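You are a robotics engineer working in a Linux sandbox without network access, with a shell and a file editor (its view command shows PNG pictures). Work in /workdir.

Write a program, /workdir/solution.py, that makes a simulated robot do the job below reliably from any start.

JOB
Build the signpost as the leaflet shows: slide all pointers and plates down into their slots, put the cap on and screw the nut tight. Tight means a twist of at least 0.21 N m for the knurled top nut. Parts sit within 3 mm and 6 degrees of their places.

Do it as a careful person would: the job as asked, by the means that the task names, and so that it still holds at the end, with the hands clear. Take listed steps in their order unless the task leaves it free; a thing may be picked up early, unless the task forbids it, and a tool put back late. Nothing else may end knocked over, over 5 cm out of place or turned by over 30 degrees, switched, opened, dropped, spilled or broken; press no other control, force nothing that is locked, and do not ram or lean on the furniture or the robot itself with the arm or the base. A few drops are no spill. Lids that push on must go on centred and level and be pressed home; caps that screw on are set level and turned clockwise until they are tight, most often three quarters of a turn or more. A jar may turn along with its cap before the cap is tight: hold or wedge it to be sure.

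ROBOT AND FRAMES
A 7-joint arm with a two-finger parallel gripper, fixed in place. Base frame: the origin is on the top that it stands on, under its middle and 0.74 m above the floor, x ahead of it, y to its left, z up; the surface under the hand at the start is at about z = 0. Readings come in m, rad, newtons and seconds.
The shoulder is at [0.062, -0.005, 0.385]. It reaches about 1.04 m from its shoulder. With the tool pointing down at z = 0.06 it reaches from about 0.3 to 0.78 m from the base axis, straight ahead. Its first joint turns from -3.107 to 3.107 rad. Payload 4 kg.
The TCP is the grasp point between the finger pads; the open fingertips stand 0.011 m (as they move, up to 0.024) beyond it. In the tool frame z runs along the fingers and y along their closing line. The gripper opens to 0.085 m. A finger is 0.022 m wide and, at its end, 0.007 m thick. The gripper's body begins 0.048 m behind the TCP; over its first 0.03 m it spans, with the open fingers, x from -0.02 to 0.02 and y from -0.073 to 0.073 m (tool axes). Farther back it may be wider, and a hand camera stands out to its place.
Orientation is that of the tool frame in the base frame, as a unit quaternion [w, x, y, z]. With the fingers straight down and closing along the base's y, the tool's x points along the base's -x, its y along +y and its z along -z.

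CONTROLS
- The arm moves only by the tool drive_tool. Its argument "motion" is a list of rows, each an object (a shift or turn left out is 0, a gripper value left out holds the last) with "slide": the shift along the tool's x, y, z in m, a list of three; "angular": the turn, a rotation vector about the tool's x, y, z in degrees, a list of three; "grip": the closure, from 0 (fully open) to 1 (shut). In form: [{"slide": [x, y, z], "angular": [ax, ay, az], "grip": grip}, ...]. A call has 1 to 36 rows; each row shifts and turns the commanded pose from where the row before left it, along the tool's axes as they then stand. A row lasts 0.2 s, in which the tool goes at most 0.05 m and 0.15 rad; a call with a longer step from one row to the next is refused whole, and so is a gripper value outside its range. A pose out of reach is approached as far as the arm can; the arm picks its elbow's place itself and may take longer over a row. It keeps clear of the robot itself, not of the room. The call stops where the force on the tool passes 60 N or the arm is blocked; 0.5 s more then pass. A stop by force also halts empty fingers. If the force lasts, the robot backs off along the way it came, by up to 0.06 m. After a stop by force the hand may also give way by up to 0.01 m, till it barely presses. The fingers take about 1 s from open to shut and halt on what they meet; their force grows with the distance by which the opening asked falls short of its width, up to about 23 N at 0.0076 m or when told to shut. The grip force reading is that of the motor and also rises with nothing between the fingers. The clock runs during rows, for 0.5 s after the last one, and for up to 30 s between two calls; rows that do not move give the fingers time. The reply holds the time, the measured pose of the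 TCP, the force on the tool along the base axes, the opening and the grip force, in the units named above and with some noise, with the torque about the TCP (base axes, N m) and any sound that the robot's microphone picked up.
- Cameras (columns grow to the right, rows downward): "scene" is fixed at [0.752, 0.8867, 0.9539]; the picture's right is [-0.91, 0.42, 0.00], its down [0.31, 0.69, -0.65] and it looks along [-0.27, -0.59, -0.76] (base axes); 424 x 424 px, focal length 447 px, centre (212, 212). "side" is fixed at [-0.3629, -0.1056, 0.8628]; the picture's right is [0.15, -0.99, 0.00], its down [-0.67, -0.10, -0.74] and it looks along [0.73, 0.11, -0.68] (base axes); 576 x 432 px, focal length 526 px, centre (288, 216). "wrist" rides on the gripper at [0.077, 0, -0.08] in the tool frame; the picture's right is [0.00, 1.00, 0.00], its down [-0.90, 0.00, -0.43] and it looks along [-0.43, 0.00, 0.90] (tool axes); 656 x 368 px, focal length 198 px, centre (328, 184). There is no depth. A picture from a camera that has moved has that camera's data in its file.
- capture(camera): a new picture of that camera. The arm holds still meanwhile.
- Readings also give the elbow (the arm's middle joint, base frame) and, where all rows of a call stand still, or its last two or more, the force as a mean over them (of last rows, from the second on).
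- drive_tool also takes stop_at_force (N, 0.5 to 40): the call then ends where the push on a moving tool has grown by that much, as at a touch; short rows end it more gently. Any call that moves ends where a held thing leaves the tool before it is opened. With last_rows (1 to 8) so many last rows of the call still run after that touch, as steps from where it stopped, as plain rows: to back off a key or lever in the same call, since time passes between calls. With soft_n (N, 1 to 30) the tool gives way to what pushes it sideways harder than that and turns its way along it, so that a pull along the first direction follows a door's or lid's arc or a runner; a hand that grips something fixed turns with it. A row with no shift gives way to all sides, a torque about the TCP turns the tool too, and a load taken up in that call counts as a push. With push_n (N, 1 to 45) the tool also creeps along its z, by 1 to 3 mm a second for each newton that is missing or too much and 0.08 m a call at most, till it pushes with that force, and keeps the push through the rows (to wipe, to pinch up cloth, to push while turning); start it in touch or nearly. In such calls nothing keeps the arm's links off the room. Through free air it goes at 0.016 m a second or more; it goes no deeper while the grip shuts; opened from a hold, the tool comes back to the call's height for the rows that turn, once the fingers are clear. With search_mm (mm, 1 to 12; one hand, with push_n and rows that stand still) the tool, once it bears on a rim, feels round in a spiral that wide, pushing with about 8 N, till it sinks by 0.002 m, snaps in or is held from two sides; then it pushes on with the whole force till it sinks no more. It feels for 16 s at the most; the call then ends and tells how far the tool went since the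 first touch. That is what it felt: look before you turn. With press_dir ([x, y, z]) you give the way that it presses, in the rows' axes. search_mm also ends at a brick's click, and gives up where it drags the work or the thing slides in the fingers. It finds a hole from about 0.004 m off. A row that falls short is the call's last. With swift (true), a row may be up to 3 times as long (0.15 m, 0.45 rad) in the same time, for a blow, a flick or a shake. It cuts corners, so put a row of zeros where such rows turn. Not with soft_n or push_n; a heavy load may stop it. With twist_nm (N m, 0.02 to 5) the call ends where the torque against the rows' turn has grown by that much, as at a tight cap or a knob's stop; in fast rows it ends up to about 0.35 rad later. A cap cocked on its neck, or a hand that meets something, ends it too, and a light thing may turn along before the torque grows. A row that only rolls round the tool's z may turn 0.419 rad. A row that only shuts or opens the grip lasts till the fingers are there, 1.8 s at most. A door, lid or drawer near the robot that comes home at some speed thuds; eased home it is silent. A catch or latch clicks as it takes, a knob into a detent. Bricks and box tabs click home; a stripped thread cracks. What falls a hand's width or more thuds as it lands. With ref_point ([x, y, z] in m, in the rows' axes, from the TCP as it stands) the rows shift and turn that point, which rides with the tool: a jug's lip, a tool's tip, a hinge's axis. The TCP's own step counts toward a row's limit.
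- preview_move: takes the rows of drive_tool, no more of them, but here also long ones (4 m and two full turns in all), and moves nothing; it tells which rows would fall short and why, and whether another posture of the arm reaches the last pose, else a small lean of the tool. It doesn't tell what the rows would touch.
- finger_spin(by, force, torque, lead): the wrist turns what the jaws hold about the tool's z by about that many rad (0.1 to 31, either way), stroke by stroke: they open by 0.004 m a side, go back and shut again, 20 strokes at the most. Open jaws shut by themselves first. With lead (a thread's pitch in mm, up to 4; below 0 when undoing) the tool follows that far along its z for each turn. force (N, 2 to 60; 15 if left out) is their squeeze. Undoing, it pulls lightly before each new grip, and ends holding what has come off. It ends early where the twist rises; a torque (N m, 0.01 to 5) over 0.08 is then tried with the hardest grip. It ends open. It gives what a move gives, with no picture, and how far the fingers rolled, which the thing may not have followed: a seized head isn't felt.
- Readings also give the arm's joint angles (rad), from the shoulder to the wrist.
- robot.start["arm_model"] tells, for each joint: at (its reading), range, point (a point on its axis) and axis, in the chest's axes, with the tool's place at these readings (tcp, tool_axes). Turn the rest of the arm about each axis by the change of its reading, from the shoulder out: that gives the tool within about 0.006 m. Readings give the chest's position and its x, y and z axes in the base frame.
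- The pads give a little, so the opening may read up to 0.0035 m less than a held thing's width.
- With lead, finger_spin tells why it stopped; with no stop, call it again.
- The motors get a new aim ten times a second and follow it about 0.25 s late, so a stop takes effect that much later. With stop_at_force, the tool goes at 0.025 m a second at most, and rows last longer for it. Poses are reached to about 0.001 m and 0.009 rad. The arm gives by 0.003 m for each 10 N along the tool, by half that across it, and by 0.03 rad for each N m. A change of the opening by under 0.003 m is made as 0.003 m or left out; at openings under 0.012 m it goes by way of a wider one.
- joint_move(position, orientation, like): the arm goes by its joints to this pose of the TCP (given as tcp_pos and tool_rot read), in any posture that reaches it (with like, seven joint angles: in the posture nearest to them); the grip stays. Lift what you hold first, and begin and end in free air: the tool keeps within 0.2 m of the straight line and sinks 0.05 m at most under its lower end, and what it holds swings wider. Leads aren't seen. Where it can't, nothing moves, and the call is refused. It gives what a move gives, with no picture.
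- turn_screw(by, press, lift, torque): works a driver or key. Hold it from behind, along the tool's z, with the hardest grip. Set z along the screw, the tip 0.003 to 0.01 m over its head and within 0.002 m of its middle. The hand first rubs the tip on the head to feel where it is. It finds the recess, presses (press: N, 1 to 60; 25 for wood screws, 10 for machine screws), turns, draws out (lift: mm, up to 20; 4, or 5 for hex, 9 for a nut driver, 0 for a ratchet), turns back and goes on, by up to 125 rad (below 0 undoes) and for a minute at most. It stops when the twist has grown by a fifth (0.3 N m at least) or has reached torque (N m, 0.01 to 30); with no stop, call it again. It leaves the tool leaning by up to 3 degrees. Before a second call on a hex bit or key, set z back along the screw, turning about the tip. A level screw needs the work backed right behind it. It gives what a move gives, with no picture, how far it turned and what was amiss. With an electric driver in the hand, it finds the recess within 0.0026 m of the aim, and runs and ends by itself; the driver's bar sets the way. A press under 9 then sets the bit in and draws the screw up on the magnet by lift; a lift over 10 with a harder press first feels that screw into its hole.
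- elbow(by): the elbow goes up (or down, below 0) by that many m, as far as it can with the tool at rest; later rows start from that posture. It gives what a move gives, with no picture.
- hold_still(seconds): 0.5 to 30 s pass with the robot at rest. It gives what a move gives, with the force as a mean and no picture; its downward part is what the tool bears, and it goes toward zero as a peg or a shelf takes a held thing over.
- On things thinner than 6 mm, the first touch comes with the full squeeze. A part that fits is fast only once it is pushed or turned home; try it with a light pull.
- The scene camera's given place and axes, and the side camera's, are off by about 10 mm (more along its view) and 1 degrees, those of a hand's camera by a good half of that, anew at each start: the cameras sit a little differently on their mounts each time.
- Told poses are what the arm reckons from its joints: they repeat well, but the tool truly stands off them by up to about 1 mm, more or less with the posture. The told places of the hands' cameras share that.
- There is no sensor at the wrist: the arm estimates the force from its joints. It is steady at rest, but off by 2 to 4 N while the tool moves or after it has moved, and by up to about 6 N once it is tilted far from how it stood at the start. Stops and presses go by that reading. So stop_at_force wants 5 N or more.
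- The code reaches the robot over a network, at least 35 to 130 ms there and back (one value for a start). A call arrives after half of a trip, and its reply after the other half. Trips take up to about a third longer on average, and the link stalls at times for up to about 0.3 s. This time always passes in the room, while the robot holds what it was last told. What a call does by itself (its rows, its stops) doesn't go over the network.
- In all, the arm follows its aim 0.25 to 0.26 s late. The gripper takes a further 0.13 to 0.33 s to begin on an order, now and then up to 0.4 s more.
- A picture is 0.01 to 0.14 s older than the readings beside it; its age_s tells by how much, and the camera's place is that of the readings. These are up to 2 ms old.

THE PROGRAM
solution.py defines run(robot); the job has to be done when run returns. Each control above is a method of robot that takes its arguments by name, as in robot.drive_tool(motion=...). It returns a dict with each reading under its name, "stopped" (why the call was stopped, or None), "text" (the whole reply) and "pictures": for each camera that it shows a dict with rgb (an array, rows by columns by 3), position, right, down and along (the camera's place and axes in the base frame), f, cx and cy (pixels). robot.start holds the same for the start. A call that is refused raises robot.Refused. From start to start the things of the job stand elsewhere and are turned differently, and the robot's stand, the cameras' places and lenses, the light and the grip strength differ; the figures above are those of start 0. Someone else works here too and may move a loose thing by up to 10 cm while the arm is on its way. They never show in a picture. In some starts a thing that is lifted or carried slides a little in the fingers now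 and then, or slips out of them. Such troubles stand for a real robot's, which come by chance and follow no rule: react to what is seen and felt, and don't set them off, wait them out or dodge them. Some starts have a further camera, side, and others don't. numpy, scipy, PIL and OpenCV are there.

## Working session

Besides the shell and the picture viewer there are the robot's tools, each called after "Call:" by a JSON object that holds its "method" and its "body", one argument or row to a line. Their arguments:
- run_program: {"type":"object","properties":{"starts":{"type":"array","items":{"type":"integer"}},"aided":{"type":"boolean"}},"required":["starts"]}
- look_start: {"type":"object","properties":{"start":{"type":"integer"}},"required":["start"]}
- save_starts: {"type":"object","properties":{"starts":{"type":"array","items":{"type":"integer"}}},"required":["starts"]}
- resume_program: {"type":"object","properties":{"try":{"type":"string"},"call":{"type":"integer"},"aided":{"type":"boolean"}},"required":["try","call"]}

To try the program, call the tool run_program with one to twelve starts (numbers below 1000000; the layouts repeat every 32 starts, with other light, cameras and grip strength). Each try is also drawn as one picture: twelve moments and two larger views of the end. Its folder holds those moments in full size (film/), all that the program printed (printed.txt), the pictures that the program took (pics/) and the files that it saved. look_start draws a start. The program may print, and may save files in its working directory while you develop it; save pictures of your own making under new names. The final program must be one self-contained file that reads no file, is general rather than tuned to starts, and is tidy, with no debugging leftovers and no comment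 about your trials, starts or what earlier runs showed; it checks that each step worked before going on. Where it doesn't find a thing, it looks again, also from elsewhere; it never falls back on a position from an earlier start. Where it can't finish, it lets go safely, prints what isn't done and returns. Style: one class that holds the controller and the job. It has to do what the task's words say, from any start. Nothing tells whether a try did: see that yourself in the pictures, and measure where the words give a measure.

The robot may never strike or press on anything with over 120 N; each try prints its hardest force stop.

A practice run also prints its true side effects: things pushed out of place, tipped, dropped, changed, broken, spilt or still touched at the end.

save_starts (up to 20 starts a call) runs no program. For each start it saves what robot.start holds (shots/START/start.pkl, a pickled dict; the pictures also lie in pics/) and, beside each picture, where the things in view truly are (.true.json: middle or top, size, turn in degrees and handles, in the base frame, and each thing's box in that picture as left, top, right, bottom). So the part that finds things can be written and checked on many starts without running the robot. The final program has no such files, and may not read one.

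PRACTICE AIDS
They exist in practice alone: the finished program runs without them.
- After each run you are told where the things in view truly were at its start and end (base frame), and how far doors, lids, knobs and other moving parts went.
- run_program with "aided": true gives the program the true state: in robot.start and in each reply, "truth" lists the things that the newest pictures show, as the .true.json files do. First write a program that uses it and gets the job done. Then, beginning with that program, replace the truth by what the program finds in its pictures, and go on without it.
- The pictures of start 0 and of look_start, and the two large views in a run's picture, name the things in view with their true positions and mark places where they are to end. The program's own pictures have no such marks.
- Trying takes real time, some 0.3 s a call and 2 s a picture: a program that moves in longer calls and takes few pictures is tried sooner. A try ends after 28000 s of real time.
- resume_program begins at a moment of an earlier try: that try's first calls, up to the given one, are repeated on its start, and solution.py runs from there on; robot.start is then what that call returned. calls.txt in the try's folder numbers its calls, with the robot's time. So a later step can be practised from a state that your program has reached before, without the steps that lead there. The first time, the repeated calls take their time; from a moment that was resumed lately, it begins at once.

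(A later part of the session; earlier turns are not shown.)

Call:
{"method": "run_program", "body": {
  "starts": [27,28,29,30,31],
  "aided": true
}}

```text
start 27: the program ran to its end; ended at 72 s after 41 calls; force stops 0; side effects: none; picture: runs/009_start27/film.png
truly, at the start (base frame, m): yellow pointer middle [0.47, -0.325, 0.034], turned -97.0 degrees; pink pointer middle [0.789, -0.161, 0.033], turned 87.0 degrees; brown pointer middle [0.725, -0.349, 0.035], turned 14.0 degrees; blue pointer middle [0.267, -0.134, 0.028], turned 90.0 degrees; red pointer middle [0.068, -0.238, 0.028], turned -179.0 degrees; green pointer middle [0.187, -0.452, 0.028], turned -171.0 degrees; snowflake plate middle [0.61, -0.194, 0.051], turned 91.0 degrees; house name plate middle [0.7, -0.193, 0.051], turned 91.0 degrees; post cap middle [0.389, -0.344, 0.008], turned -125.0 degrees; knurled top nut middle [0.335, -0.271, 0.013], turned 100.0 degrees
truly, at the end (base frame, m): yellow pointer middle [0.47, -0.325, 0.034], turned -97.0 degrees; pink pointer middle [0.789, -0.161, 0.033], turned 87.0 degrees; brown pointer middle [0.725, -0.349, 0.035], turned 14.0 degrees; blue pointer middle [0.267, -0.134, 0.028], turned 90.0 degrees; red pointer middle [0.068, -0.238, 0.028], turned -179.0 degrees; green pointer middle [0.187, -0.452, 0.028], turned -171.0 degrees; snowflake plate middle [0.61, -0.194, 0.051], turned 91.0 degrees; house name plate middle [0.7, -0.193, 0.051], turned 91.0 degrees; post cap middle [0.389, -0.344, 0.008], turned -125.0 degrees; knurled top nut middle [0.335, -0.271, 0.013], turned 100.0 degrees; plate stand middle [0.655, -0.194, 0.013], turned -179.0 degrees; pointer stand middle [0.871, -0.314, 0.014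], turned -166.0 degrees
[   31|  41] post [ 0.5005 -0.3393] -179.91 lens [ 2.93  1.46 -4.94 -0.79  0.25  0.13]
[   72|  78] end

start 28: the program ran to its end; ended at 66 s after 37 calls; force stops 0; side effects: none; picture: runs/009_start28/film.png
truly, at the start (base frame, m): yellow pointer middle [0.317, 0.107, 0.04], turned -121.0 degrees; pink pointer middle [0.291, 0.286, 0.028], turned 53.0 degrees; brown pointer middle [0.403, -0.157, 0.028], turned -100.0 degrees; blue pointer middle [0.734, 0.529, 0.028], turned 49.0 degrees; red pointer middle [0.924, 0.29, 0.028], turned -15.0 degrees; green pointer middle [0.672, 0.142, 0.028], turned -78.0 degrees; snowflake plate middle [0.545, 0.053, 0.051], turned -43.0 degrees; house name plate middle [0.484, -0.013, 0.051], turned -43.0 degrees; post cap middle [0.7, 0.273, 0.008], turned -28.0 degrees; knurled top nut middle [0.733, 0.341, 0.013], turned -30.0 degrees
truly, at the end (base frame, m): yellow pointer middle [0.317, 0.107, 0.04], turned -121.0 degrees; pink pointer middle [0.291, 0.286, 0.028], turned 53.0 degrees; brown pointer middle [0.403, -0.157, 0.028], turned -100.0 degrees; blue pointer middle [0.734, 0.529, 0.028], turned 49.0 degrees; red pointer middle [0.924, 0.29, 0.028], turned -15.0 degrees; green pointer middle [0.672, 0.142, 0.028], turned -78.0 degrees; snowflake plate middle [0.545, 0.053, 0.051], turned -43.0 degrees; house name plate middle [0.484, -0.013, 0.051], turned -43.0 degrees; post cap middle [0.7, 0.273, 0.008], turned -28.0 degrees; knurled top nut middle [0.733, 0.341, 0.013], turned -30.0 degrees; plate stand middle [0.514, 0.02, 0.013], turned 47.0 degrees; pointer stand middle [0.317, 0.151, 0.014], turned 63.0 degrees
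[   27|  37] post [0.5378 0.2403] 45.33 lens [-4.18 -1.39 10.23  0.51  0.23  0.14]
[   66|  71] end

start 29: the program ran to its end; ended at 73 s after 39 calls; force stops 0; side effects: none; picture: runs/009_start29/film.png
truly, at the start (base frame, m): yellow pointer middle [0.326, -0.27, 0.028], turned 75.0 degrees; pink pointer middle [0.142, -0.275, 0.04], turned -71.0 degrees; brown pointer middle [0.221, -0.229, 0.04], turned -70.0 degrees; blue pointer middle [0.33, 0.303, 0.028], turned 0.0 degrees; red pointer middle [0.377, 0.475, 0.028], turned 52.0 degrees; green pointer middle [0.265, 0.18, 0.034], turned -5.0 degrees; snowflake plate middle [0.348, 0.04, 0.051], turned 31.0 degrees; house name plate middle [0.394, -0.037, 0.051], turned 31.0 degrees; post cap middle [0.155, 0.376, 0.008], turned -124.0 degrees; knurled top nut middle [0.133, 0.465, 0.013], turned 18.0 degrees; plate stand middle [0.371, 0.001, 0.013], turned 121.0 degrees
truly, at the end (base frame, m): yellow pointer middle [0.326, -0.27, 0.028], turned 75.0 degrees; pink pointer middle [0.142, -0.275, 0.04], turned -71.0 degrees; brown pointer middle [0.221, -0.229, 0.04], turned -70.0 degrees; blue pointer middle [0.33, 0.303, 0.028], turned 0.0 degrees; red pointer middle [0.377, 0.475, 0.028], turned 52.0 degrees; green pointer middle [0.265, 0.18, 0.034], turned -5.0 degrees; snowflake plate middle [0.348, 0.04, 0.051], turned 31.0 degrees; house name plate middle [0.394, -0.037, 0.051], turned 31.0 degrees; post cap middle [0.155, 0.376, 0.008], turned -124.0 degrees; knurled top nut middle [0.133, 0.465, 0.013], turned 18.0 degrees; plate stand middle [0.371, 0.001, 0.013], turned 121.0 degrees; pointer stand middle [0.19, -0.245, 0.014], turned 109.0 degrees
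[   36|  43] post [0.2088 0.1497] 89.83 lens [ 6.58 -4.39  0.97 -0.54  0.02  0.01]
[   72|  78] end

start 30: the program ran to its end; ended at 57 s after 34 calls; force stops 0; side effects: none; picture: runs/009_start30/film.png
truly, at the start (base frame, m): yellow pointer middle [0.431, -0.141, 0.033], turned -2.0 degrees; pink pointer middle [0.378, 0.252, 0.028], turned 126.0 degrees; brown pointer middle [0.264, -0.188, 0.04], turned -87.0 degrees; blue pointer middle [0.309, 0.578, 0.04], turned 84.0 degrees; red pointer middle [0.155, 0.45, 0.028], turned -66.0 degrees; green pointer middle [0.217, 0.219, 0.034], turned -100.0 degrees; snowflake plate middle [0.418, 0.109, 0.051], turned 8.0 degrees; house name plate middle [0.431, 0.02, 0.051], turned 8.0 degrees; post cap middle [0.549, 0.475, 0.008], turned -139.0 degrees; knurled top nut middle [0.343, 0.074, 0.013], turned -160.0 degrees
truly, at the end (base frame, m): yellow pointer middle [0.431, -0.141, 0.033], turned -2.0 degrees; pink pointer middle [0.378, 0.252, 0.028], turned 126.0 degrees; brown pointer middle [0.264, -0.188, 0.04], turned -87.0 degrees; blue pointer middle [0.309, 0.578, 0.04], turned 84.0 degrees; red pointer middle [0.155, 0.45, 0.028], turned -66.0 degrees; green pointer middle [0.217, 0.219, 0.034], turned -100.0 degrees; snowflake plate middle [0.418, 0.109, 0.051], turned 8.0 degrees; house name plate middle [0.431, 0.02, 0.051], turned 8.0 degrees; post cap middle [0.549, 0.475, 0.008], turned -139.0 degrees; knurled top nut middle [0.343, 0.074, 0.013], turned -160.0 degrees; plate stand middle [0.425, 0.065, 0.013], turned 98.0 degrees; pointer stand middle [0.264, -0.176, 0.014], turned 93.0 degrees
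[   26|  33] post [0.2611 0.1986] 90.43 lens [ 1.94 -1.19 -2.22  0.29  0.13  0.1 ]
[   57|  62] end

start 31: the program ran to its end; ended at 72 s after 38 calls; force stops 0; side effects: none; picture: runs/009_start31/film.png
truly, at the start (base frame, m): yellow pointer middle [0.339, -0.146, 0.028], turned 56.0 degrees; pink pointer middle [0.378, -0.002, 0.04], turned 45.0 degrees; brown pointer middle [0.436, 0.155, 0.028], turned 47.0 degrees; blue pointer middle [0.831, 0.482, 0.04], turned 42.0 degrees; red pointer middle [0.778, 0.189, 0.028], turned 42.0 degrees; green pointer middle [0.659, 0.32, 0.028], turned -101.0 degrees; snowflake plate middle [0.608, 0.154, 0.051], turned -39.0 degrees; house name plate middle [0.551, 0.084, 0.051], turned -39.0 degrees; post cap middle [0.662, 0.548, 0.008], turned 2.0 degrees; knurled top nut middle [0.737, 0.597, 0.013], turned 138.0 degrees
truly, at the end (base frame, m): yellow pointer middle [0.339, -0.146, 0.028], turned 56.0 degrees; pink pointer middle [0.378, -0.002, 0.04], turned 45.0 degrees; brown pointer middle [0.436, 0.155, 0.028], turned 47.0 degrees; blue pointer middle [0.831, 0.482, 0.04], turned 42.0 degrees; red pointer middle [0.778, 0.189, 0.028], turned 42.0 degrees; green pointer middle [0.659, 0.32, 0.028], turned -101.0 degrees; snowflake plate middle [0.608, 0.154, 0.051], turned -39.0 degrees; house name plate middle [0.551, 0.084, 0.051], turned -39.0 degrees; post cap middle [0.662, 0.548, 0.008], turned 2.0 degrees; knurled top nut middle [0.737, 0.597, 0.013], turned 138.0 degrees; plate stand middle [0.579, 0.119, 0.013], turned 51.0 degrees; pointer stand middle [0.289, -0.049, 0.014], turned 41.0 degrees; pointer stand middle [0.821, 0.474, 0.014], turned 42.0 degrees
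[   28|  38] post [0.5385 0.2392] 45.4 lens [-1.3  -4.34  3.42 -0.26  0.32  0.15]
[   72|  76] end
```

```bash
cd /workdir; ls; wc -l src/*.py dev/*.py; cat src/a_geom.py src/b_things.py
```

```text
dev
pics
runs
shots
solution.py
src
start0
tmp
tools.py
  121 src/a_geom.py
   91 src/b_things.py
  232 src/c_vision.py
  108 src/d_arm.py
  271 src/e_ctrl.py
   49 dev/base.py
   53 dev/calib0.py
   34 dev/calib1.py
   26 dev/debug.py
   31 dev/e1.py
   39 dev/e2.py
   17 dev/e3.py
   32 dev/kin.py
   11 dev/post0.py
   30 dev/post1.py
   17 dev/stand.py
   14 dev/t_kin.py
 1176 total
"""Build the signpost of the leaflet: six pointers, two plates, the cap and the nut."""
from types import SimpleNamespace

import cv2
import numpy as np
from scipy.optimize import least_squares
from scipy.spatial import ConvexHull
from scipy.spatial.transform import Rotation

# ---------------------------------------------------------------- poses (4 x 4 matrices)

UP = np.array([0.0, 0.0, 1.0])


def shift(x=0.0, y=0.0, z=0.0):
    pose = np.eye(4)
    pose[:3, 3] = x, y, z
    return pose


def spin(vector):
    """The turn by a rotation vector (rad)."""
    pose = np.eye(4)
    pose[:3, :3] = cv2.Rodrigues(np.asarray(vector, float))[0]
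    return pose


def turn(axis, degrees):
    return spin(np.radians(degrees) * np.eye(3)['xyz'.index(axis)])


def nudge(step):
    """The pose of a small step: three shifts, then a rotation vector."""
    return shift(*step[:3]) @ spin(step[3:6])


def step_of(pose):
    return np.r_[pose[:3, 3], Rotation.from_matrix(pose[:3, :3]).as_rotvec()]


def inverse(pose):
    return np.linalg.inv(pose)


def apply(pose, points):
    return np.asarray(points, float) @ pose[:3, :3].T + pose[:3, 3]


def unit(vectors):
    return vectors / np.maximum(np.linalg.norm(vectors, axis=-1, keepdims=True), 1e-12)


def frame(axes, place):
    """The pose with these three (rounded) axes at this place."""
    u, _, vt = np.linalg.svd(np.array(axes, float).T)
    pose = shift(*place)
    pose[:3, :3] = u @ vt
    return pose


def heading(pose):
    """Where the pose's x axis points, in degrees about the vertical."""
    return np.degrees(np.arctan2(pose[1, 0], pose[0, 0]))


def angle_between(a, b):
    return np.degrees(np.arccos(np.clip(np.dot(a, b), -1, 1)))


# ---------------------------------------------------------------- shapes (unions of convex pieces)

def prism(outline, axis, low, high):
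    """An outline drawn out along an axis (0, 1, 2); all in mm. Gives its corners and edges in m."""
    rings = [np.insert(np.array(outline, float), axis, level, axis=1) / 1000 for level in (low, high)]
    edges = [(a, b) for ring in rings for a, b in zip(ring, np.roll(ring, -1, axis=0))]
    return np.vstack(rings), edges + list(zip(*rings))


def block(x0, x1, y0, y1, z0, z1):
    return prism([(x0, y0), (x1, y0), (x1, y1), (x0, y1)], 2, z0, z1)


def lathe(profile, sides=16):
    """A convex body turned about z, from (radius, z) pairs in mm."""
    angles = np.arange(sides) * 2 * np.pi / sides
    rings = [np.c_[r * np.cos(angles), r * np.sin(angles), np.full(sides, z)] / 1000 for r, z in profile]
    return np.vstack(rings), []


def edge_points(edges, spacing, most):
    """Points along edges, with the edges' directions."""
    points, along = [np.empty((0, 3))], [np.empty((0, 3))]
    for a, b in edges:
        count = int(np.clip(np.linalg.norm(b - a) / spacing, 1, most))
        points.append(a + np.outer((np.arange(count) + 1) / (count + 1), b - a))
        along.append(np.tile(unit(b - a), (count, 1)))
    return np.vstack(points), np.vstack(along)


def solid(*pieces, edges=None, spacing=0.003, most=14):
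    """A shape: the corners and faces of its pieces, and points on those edges that can show."""
    hulls = [np.unique(ConvexHull(corners).equations.round(7), axis=0) for corners, _ in pieces]
    size = max(map(len, hulls))
    faces = np.array([np.vstack([h, np.tile(h[0], (size - len(h), 1))]) for h in hulls])
    points, along = edge_points(edges or [e for _, own in pieces for e in own], spacing, most)
    if edges is None:
        free = ((points @ faces[..., :3].transpose(0, 2, 1) + faces[:, None, :, 3]).max(2) < 1e-5).sum(0) < 2
        points, along = points[free], along[free]
    return SimpleNamespace(corners=[c for c, _ in pieces], faces=faces, points=points, along=along)


def blocked(shape, pose, eye, points, reach):
    """Which sight lines from the eye to the points meet the shape, within that share of their length."""
    local = inverse(pose)
    eye = apply(local, eye)
    rate = (apply(local, points) - eye) @ shape.faces[..., :3].transpose(0, 2, 1)
    height = (shape.faces[..., :3] @ eye + shape.faces[..., 3])[:, None, :]
    at = -height / np.where(np.abs(rate) < 1e-12, 1e-12, rate)
    enter = np.where(rate <= -1e-12, at, 0).max(2)
    leave = np.where(rate > -1e-12, at, np.inf).min(2)
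    return ((enter < leave) & (enter < reach)).any(0)


# ---------------------------------------------------------------- the things (sizes in mm)
# Post: z up from the table, x to its right, y to its back. Pointer and plate: the origin is the
# middle of the T's back, x leads away from the post, z is up. Cap and nut: z up from the underside.

POST_TOP = 0.226
STUD_TOP = 0.250
SLOT_AT = 0.0115                # from the post's axis to the back of a T that sits in the middle of its slot
SLOT_FLOOR = 0.060
SLOT_TURN = {'right': 0, 'left': 180, 'front': -90}


def post_shape():
    slotted = [(19, -19), (19, -2.55), (15.9, -2.55), (15.9, -7.5), (11.05, -7.5), (11.05, 7.5),
               (15.9, 7.5), (15.9, 2.55), (19, 2.55), (19, 19)]
    lines = [(slotted, degrees, POST_TOP) for degrees in SLOT_TURN.values()]
    lines += [([(19, -19), (19, 19)], 90, POST_TOP)]
    lines += [([(48, -48), (48, 48)], degrees, 0.004) for degrees in (0, 90, 180, 270)]
    edges = []
    for line, degrees, level in lines:
        corners = apply(turn('z', degrees), [(x / 1000, y / 1000, level) for x, y in line])
        edges += list(zip(corners, corners[1:]))
    return solid(block(-19, 19, -19, 19, 0, POST_TOP * 1000), block(-26, 26, -26, 26, 0, 35),
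                 lathe([(4.5, POST_TOP * 1000), (4.5, STUD_TOP * 1000)], 8), edges=edges, spacing=0.002)


POST = post_shape()
POINTER = solid(block(0, 4, -7, 7, -27.5, 27.5),
                prism([(4, -27.5), (180, -27.5), (205, 0), (180, 27.5), (4, 27.5)], 1, -2, 2))
PLATE = solid(block(0, 4, -7, 7, -41.2, 41.2), block(4, 8, -2, 2, -41.2, 41.2), block(8, 11, -32, 32, -41.2, 41.2))
CAP = solid(block(-22.5, 22.5, -22.5, 22.5, 0, 16))
STAND = solid(block(-95, 95, -72, 72, 0, 12))
RACK = solid(block(-78, 78, -28, 28, 0, 10))


# ---------------------------------------------------------------- the hand (tool frame)

def fingertip(opening):
    """How far the fingertips stand beyond the TCP."""
    return 0.024 - 0.057 + np.sqrt(0.057 ** 2 - (opening / 2 - 0.006) ** 2)


def hand_balls(opening):
    """The hand as balls (x, y, z, radius); the first PAD_BALLS of them are the finger pads."""
    gap, tip, share = opening / 2, fingertip(opening), opening / 0.085
    pads = [(x, gap + r, tip - back, r) for x in (-0.008, 0, 0.008)
            for back, r in ((0.0035, 0.0035), (0.011, 0.006), (0.02, 0.006), (0.03, 0.006))]
    root, knee = np.array([gap + 0.008, tip - 0.044]), np.array([gap + 0.023, tip - 0.049])
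    outer, inner = np.array([0.054 + 0.008 * share, -0.065 - 0.023 * share]), np.array([0.013, -0.078])
    links = [(x, *(a + (b - a) * s), 0.009) for a, b in ((knee, outer), (root, inner))
             for s in np.linspace(0, 1, 5) for x in (-0.009, 0.009)]
    side = np.array(pads + links + [(0, 0.02, -0.069, 0.021), (0, 0.024, -0.087, 0.02), (0.058, 0.028, -0.149, 0.022)])
    both = np.stack([side, side * [1, -1, 1, 1]], 1).reshape(-1, 4)
    return np.vstack([both, [(0, 0, -0.068, 0.021), (0, 0, -0.115, 0.041), (0, 0, -0.15, 0.042),
                             (-0.04, 0, -0.097, 0.02), (0.078, 0, -0.097, 0.02), (0.052, 0, -0.111, 0.011),
                             (0.058, 0, -0.149, 0.022)]])


PAD_BALLS = 24


def finger_outlines(opening):
    """Convex point sets that cover the fingers and the palm, as the hand's camera sees them."""
    gap, tip = opening / 2, fingertip(opening)
    pad = [(x, y, z) for x in (-0.012, 0.012) for y in (gap - 0.001, gap + 0.014) for z in (tip + 0.001, tip - 0.04)]
    links = [(x, y, z) for x in (-0.02, 0.02) for y, z in ((gap - 0.001, tip - 0.039), (gap + 0.033, tip - 0.04),
                                                         (0.075, -0.08), (0, -0.08))]
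    palm = [(x, y, z) for x in (-0.022, 0.022) for y in (0, 0.03) for z in (-0.046, -0.08)]
    return [np.array(part) * [1, side, 1] for part in (pad, links, palm) for side in (1, -1)]


def kind_of(name):
    return name.split()[-1]


def ball_grid(xs, ys, zs, radius):
    return np.array([(x, y, z, radius) for x in xs for y in ys for z in zs]) / 1000


# Boxes (mm) that hold each kind of thing, and balls that stand for it while it is carried.
BULK = {'post': [((-19, -19, 0), (19, 19, 226)), ((-5, -5, 226), (5, 5, 250)), ((-48, -48, 0), (48, 48, 12)),
                 ((-27, -27, 0), (27, 27, 36))],
        'pointer': [((0, -7, -27.5), (4, 7, 27.5)), ((4, -2, -27.5), (190, 2, 27.5)), ((190, -2, -15), (205, 2, 15))],
        'plate': [((0, -7, -41.2), (8, 7, 41.2)), ((8, -32, -41.2), (11, 32, 41.2))],
        'cap': [((-22.5, -22.5, 0), (22.5, 22.5, 16))],
        'nut': [((-14, -14, 0), (14, 14, 25))]}
BALLS = {'pointer': np.vstack([ball_grid(range(4, 181, 16), [0], (-23.5, 0, 23.5), 4), ball_grid([201], [0], [0], 4)]),
         'plate': ball_grid([7], range(-28, 29, 14), (-37, -12, 12, 37), 4),
         'cap': ball_grid((-15, 0, 15), (-15, 0, 15), [8], 8),
         'nut': ball_grid([0], [0], [13], 14)}
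```

```bash
cd /workdir; cat src/c_vision.py
```

```text
# ---------------------------------------------------------------- pictures

def make_view(picture, opening=None):
    """A picture with its camera. The opening is given for the hand's camera, whose fingers are masked."""
    rgb = picture['rgb'].astype(np.float32)
    pose = frame([picture['right'], picture['down'], picture['along']], picture['position'])
    return SimpleNamespace(rgb=rgb, told=pose, pose=pose, focal=picture['f'], opening=opening, tool=None,
                           centre=np.array([picture['cx'] - 0.5, picture['cy'] - 0.5]),
                           clear=np.ones(rgb.shape[:2], np.float32), maps={})


def project(view, points):
    local = apply(inverse(view.pose), points)
    depth = local[..., 2:]
    return np.where(depth > 0.005, local[..., :2] / np.maximum(depth, 0.005) * view.focal + view.centre, -1e4)


def lookup(image, pixels):
    """The image's values at these pixels, zero outside it."""
    flat = pixels.reshape(-1, 2).astype(np.float32)
    padded = np.resize(flat, (len(flat) // 1024 + 1, 1024, 2))
    values = cv2.remap(image, padded, None, cv2.INTER_LINEAR)
    return values.reshape(-1, *image.shape[2:])[:len(flat)].reshape(*pixels.shape[:-1], *image.shape[2:])


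def paint(mask, view, point_sets, value):
    """Fill the outlines of convex point sets into a mask."""
    for points in point_sets:
        pixels = project(view, points)
        if np.abs(pixels).max() < 5000:
            cv2.fillConvexPoly(mask, cv2.convexHull(np.round(pixels * 16).astype(np.int32)), value, shift=4)
    return mask


def tints(view):
    """Per pixel: redness, blueness and brightness (log ratios), measured against the wood in the picture."""
    if 'tints' not in view.maps:
        level = np.log(view.rgb + 8)
        red, green, blue = level.transpose(2, 0, 1)
        wood = level[(red > green + 0.1) & (green > blue + 0.15) & (view.clear > 0)]
        wood = wood if len(wood) > 500 else level.reshape(-1, 3)
        red, green, blue = (level - np.median(wood[wood[:, 1] >= np.median(wood[:, 1])], axis=0)).transpose(2, 0, 1)
        view.maps['tints'] = np.dstack([red - green, blue - green, green])
    return view.maps['tints']


def ramp(value, low, high):
    return np.clip((value - low) / (high - low), 0, 1)


def shade(view, name):
    """How much each pixel looks like this colour, 0 to 1."""
    if name not in view.maps:
        red, blue, bright = tints(view).transpose(2, 0, 1)
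        if name == 'dark':
            like = ramp(bright, -0.2, -0.5) * ramp(blue - red, 0.4, 0.6) * ramp(blue - red, 1.25, 1.05)
        else:
            like = ramp(bright, -0.7, -0.4) * ramp(blue - red, 0.2, 0.4)
        view.maps[name] = (like * view.clear).astype(np.float32)
    return view.maps[name]


def slopes(view):
    """The colour gradient's structure tensor (xx, xy, yy), squashed so that every clear edge counts alike."""
    if 'slopes' not in view.maps:
        smooth = cv2.GaussianBlur(np.sqrt(view.rgb), (0, 0), 1.0)
        dx, dy = (cv2.Sobel(smooth, -1, *order, scale=1 / 8) for order in ((1, 0), (0, 1)))
        tensor = np.dstack([(dx * dx).sum(2), (dx * dy).sum(2), (dy * dy).sum(2)])
        view.maps['slopes'] = tensor / (tensor[..., :1] + tensor[..., 2:] + 0.3) * view.clear[..., None]
    return view.maps['slopes']


def seen_edges(view, shape, pose, screens=()):
    """The shape's edge points that this view shows: in its own frame, as pixels, and the edges' normals."""
    eye = view.pose[:3, 3]
    points = apply(pose, shape.points)
    pixels = project(view, points)
    along = project(view, points + shape.along @ pose[:3, :3].T * 1e-3) - pixels
    scale = view.focal * 1e-3 / np.linalg.norm(points - eye, axis=1)
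    shown = (lookup(view.clear, pixels) > 0.99) & (np.linalg.norm(along, axis=1) > 0.1 * scale)
    for other, place in [(shape, pose), *screens]:
        shown &= ~blocked(other, place, eye, points, 0.997)
    return shape.points[shown], pixels[shown], unit(along[shown])[:, ::-1] * [1, -1]


def edge_match(view, shape, pose, poses, screens=()):
    """For poses near the given one: the share of the shape's edges that lie on edges of the picture."""
    own, _, normals = seen_edges(view, shape, pose, screens)
    if len(own) < 8:
        return np.zeros(len(poses))
    tensor = lookup(slopes(view), project(view, own @ poses[:, :3, :3].transpose(0, 2, 1) + poses[:, None, :3, 3]))
    nx, ny = normals.T
    across = tensor[..., 0] * nx * nx + 2 * tensor[..., 1] * nx * ny + tensor[..., 2] * ny * ny
    return (1.5 * across - 0.5 * (tensor[..., 0] + tensor[..., 2])).mean(1)


def profiles(image, pixels, normals, offsets):
    """The image along each normal, smoothed a little along the edge."""
    sideways = normals[:, None, None, ::-1] * [1, -1] * np.array([-0.8, 0, 0.8])[:, None]
    return lookup(image, pixels[:, None, None] + normals[:, None, None] * offsets[:, None, None] + sideways).mean(2)


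def peak(strength, offsets, span):
    """Per row, the offset and the height of the strongest peak, with near ones preferred."""
    inner = strength[:, 1:-1]
    crest = (inner >= strength[:, :-2]) & (inner >= strength[:, 2:])
    best = (inner * crest * np.exp(-0.5 * (offsets[1:-1] / span) ** 2)).argmax(1) + 1
    before, at, after = (strength[np.arange(len(best)), best + k] for k in (-1, 0, 1))
    part = np.clip(0.5 * (before - after) / np.minimum(before - 2 * at + after, -1e-6), -1, 1)
    return offsets[best] + part * (offsets[1] - offsets[0]), at * crest.any(1)


def sharp_edges(view, shape, pose, span, screens=()):
    """Pair the shape's edge points with the picture's edges within span pixels: points, pixels, normals, weights."""
    own, pixels, normals = seen_edges(view, shape, pose, screens)
    offsets = np.arange(-span - 1, span + 1.01, 0.25)
    colours = profiles(view.rgb, pixels, normals, offsets)
    found, height = peak(np.linalg.norm(colours[:, 6:] - colours[:, :-6], axis=2), offsets[3:-3], span)
    return own, pixels + normals * found[:, None], normals, ramp(height, 5, 30)


def misfit(view, pose, pairs):
    """The distances in pixels between the shape's edges at this pose and the edges they were paired with."""
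    own, pixels, normals, _ = pairs
    return ((project(view, apply(pose, own)) - pixels) * normals).sum(1)


def adjust(errors, start, sigma, scale):
    """A few robust Gauss-Newton steps. errors(x) gives distances and their weights; x is held near 0 by sigma."""
    x = np.array(start, float)
    for _ in range(3):
        error, weight = errors(x)
        rates = np.array([(errors(x + 1e-6 * e)[0] - error) / 1e-6 for e in np.eye(len(x))])
        weight = weight / (1 + (error / scale) ** 2) ** 2 / (3 * scale) ** 2
        x -= np.linalg.solve((rates * weight) @ rates.T + np.diag(sigma ** -2.0),
                             rates @ (weight * error) + x / sigma ** 2)
    return x


def fit(shape, pose, views, sigma, spans, pair=sharp_edges, about=None, start=np.zeros(6)):
    """Move the shape onto its edges in the views. sigma says how far it may shift and turn in the frame 'about'."""
    about = pose if about is None else about
    rest = inverse(about) @ pose
    sigma, step = np.maximum(sigma, 1e-6), start
    for span in spans:
        pairs = [pair(view, shape, about @ nudge(step) @ rest, span) for view in views]
        weights = np.concatenate([p[3] for p in pairs])

        def errors(x):
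            moved = about @ nudge(x) @ rest
            return np.concatenate([misfit(v, moved, p) for v, p in zip(views, pairs)]), weights
        step = adjust(errors, step, sigma, 0.4 * span)
    return about @ nudge(step) @ rest


def grid_of(*ranges):
    """All combinations of values, from (half width, step) pairs."""
    axes = [np.arange(-round(half / step), round(half / step) + 1) * step for half, step in ranges]
    return np.stack(np.meshgrid(*axes, indexing='ij'), -1).reshape(-1, len(axes))


def post_in(view, guess, reach, headings):
    """The post's pose as this one view has it, and how well it matches."""
    best = (-1, guess)
    pixel = (view.pose[2, 3] - POST_TOP) / view.focal
    offsets = grid_of((reach, pixel), (reach, pixel))
    for degrees in headings:
        pose = guess @ turn('z', degrees)
        poses = np.tile(pose, (len(offsets), 1, 1))
        poses[:, :2, 3] += offsets
        match = edge_match(view, POST, pose, poses)
        best = max(best, (match.max(), poses[match.argmax()]), key=lambda b: b[0])
    return best[1], best[0]


def post_sites(views):
    """Places on the table that look like the post's dark foot under its bright top, best first."""
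    cell = 0.005
    ground = np.dstack(np.meshgrid(np.arange(-0.2, 0.85, cell), np.arange(-0.85, 0.85, cell)))
    radius = np.hypot(*np.meshgrid(*[np.arange(-20, 21) * cell] * 2))

    def ring(view, name, level, low, high):
        kernel = ((radius >= low) & (radius < high)).astype(np.float32)
        plan = lookup(shade(view, name), project(view, np.insert(ground, 2, level, axis=2)))
        return cv2.filter2D(plan, -1, kernel / kernel.sum())

    total = 0
    for view in views:
        foot = ring(view, 'dark', 0.008, 0.02, 0.05) - 1.5 * ring(view, 'dark', 0.008, 0.07, 0.09)
        top = ring(view, 'grey', POST_TOP, 0, 0.018) - ring(view, 'grey', POST_TOP, 0.03, 0.05)
        votes = np.clip(foot, 0, 1) * (0.3 + np.clip(cv2.dilate(top, np.ones((3, 3))), 0, 1))
        total = total + votes * 0.3 + cv2.dilate(votes, np.ones((9, 9))) ** 2
    total[np.linalg.norm(ground, axis=2) < 0.18] = 0
    sites = []
    for _ in range(4):
        cell_at = np.unravel_index(total.argmax(), total.shape)
        sites.append((ground[cell_at], total[cell_at]))
        total[np.linalg.norm(ground - ground[cell_at], axis=2) < 0.1] = 0
    return sites


def calibrate(views, guess):
    """From views all round the post: the hand camera's correction, the post's pose, and how well they match."""
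    ways = [[post_in(view, guess @ turn('z', side), 0.014, (-4, -2, 0, 2, 4)) for view in views]
            for side in (0, 90, 180, 270)]
    alone = [pose for pose, _ in max(ways, key=lambda way: sum(match for _, match in way))]
    guess, x = alone[0], np.zeros(9)

    def post_at(x):
        for view in views:
            view.pose = view.told @ nudge(x[:6])
        return guess @ nudge([x[6], x[7], 0, 0, 0, x[8]])

    top = POST.points[POST.points[:, 2] > 0.1][::4]
    marks = [project(view, apply(pose, top)) for view, pose in zip(views, alone)]

    def mark_errors(x):
        points = apply(post_at(x), top)
        error = np.concatenate([(project(view, points) - mark).ravel() for view, mark in zip(views, marks)])
        return error, np.ones(len(error))
    sigma = np.array([0.006, 0.006, 0.006, 0.01, 0.01, 0.01, 0.02, 0.02, 0.1])
    for scale in (20, 5, 2):
        x = adjust(mark_errors, x, sigma, scale)
    for span in (3, 3, 2, 1.5, 1.2, 1.2):
        pairs = [sharp_edges(view, POST, post_at(x), span) for view in views]
        weights = np.concatenate([p[3] for p in pairs])
        x = adjust(lambda x: (np.concatenate([misfit(view, post_at(x), p) for view, p in zip(views, pairs)]), weights),
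                   x, sigma, 0.4 * span)
    post = post_at(x)
    return nudge(x[:6]), post, np.mean([edge_match(view, POST, post, post[None])[0] for view in views])
```

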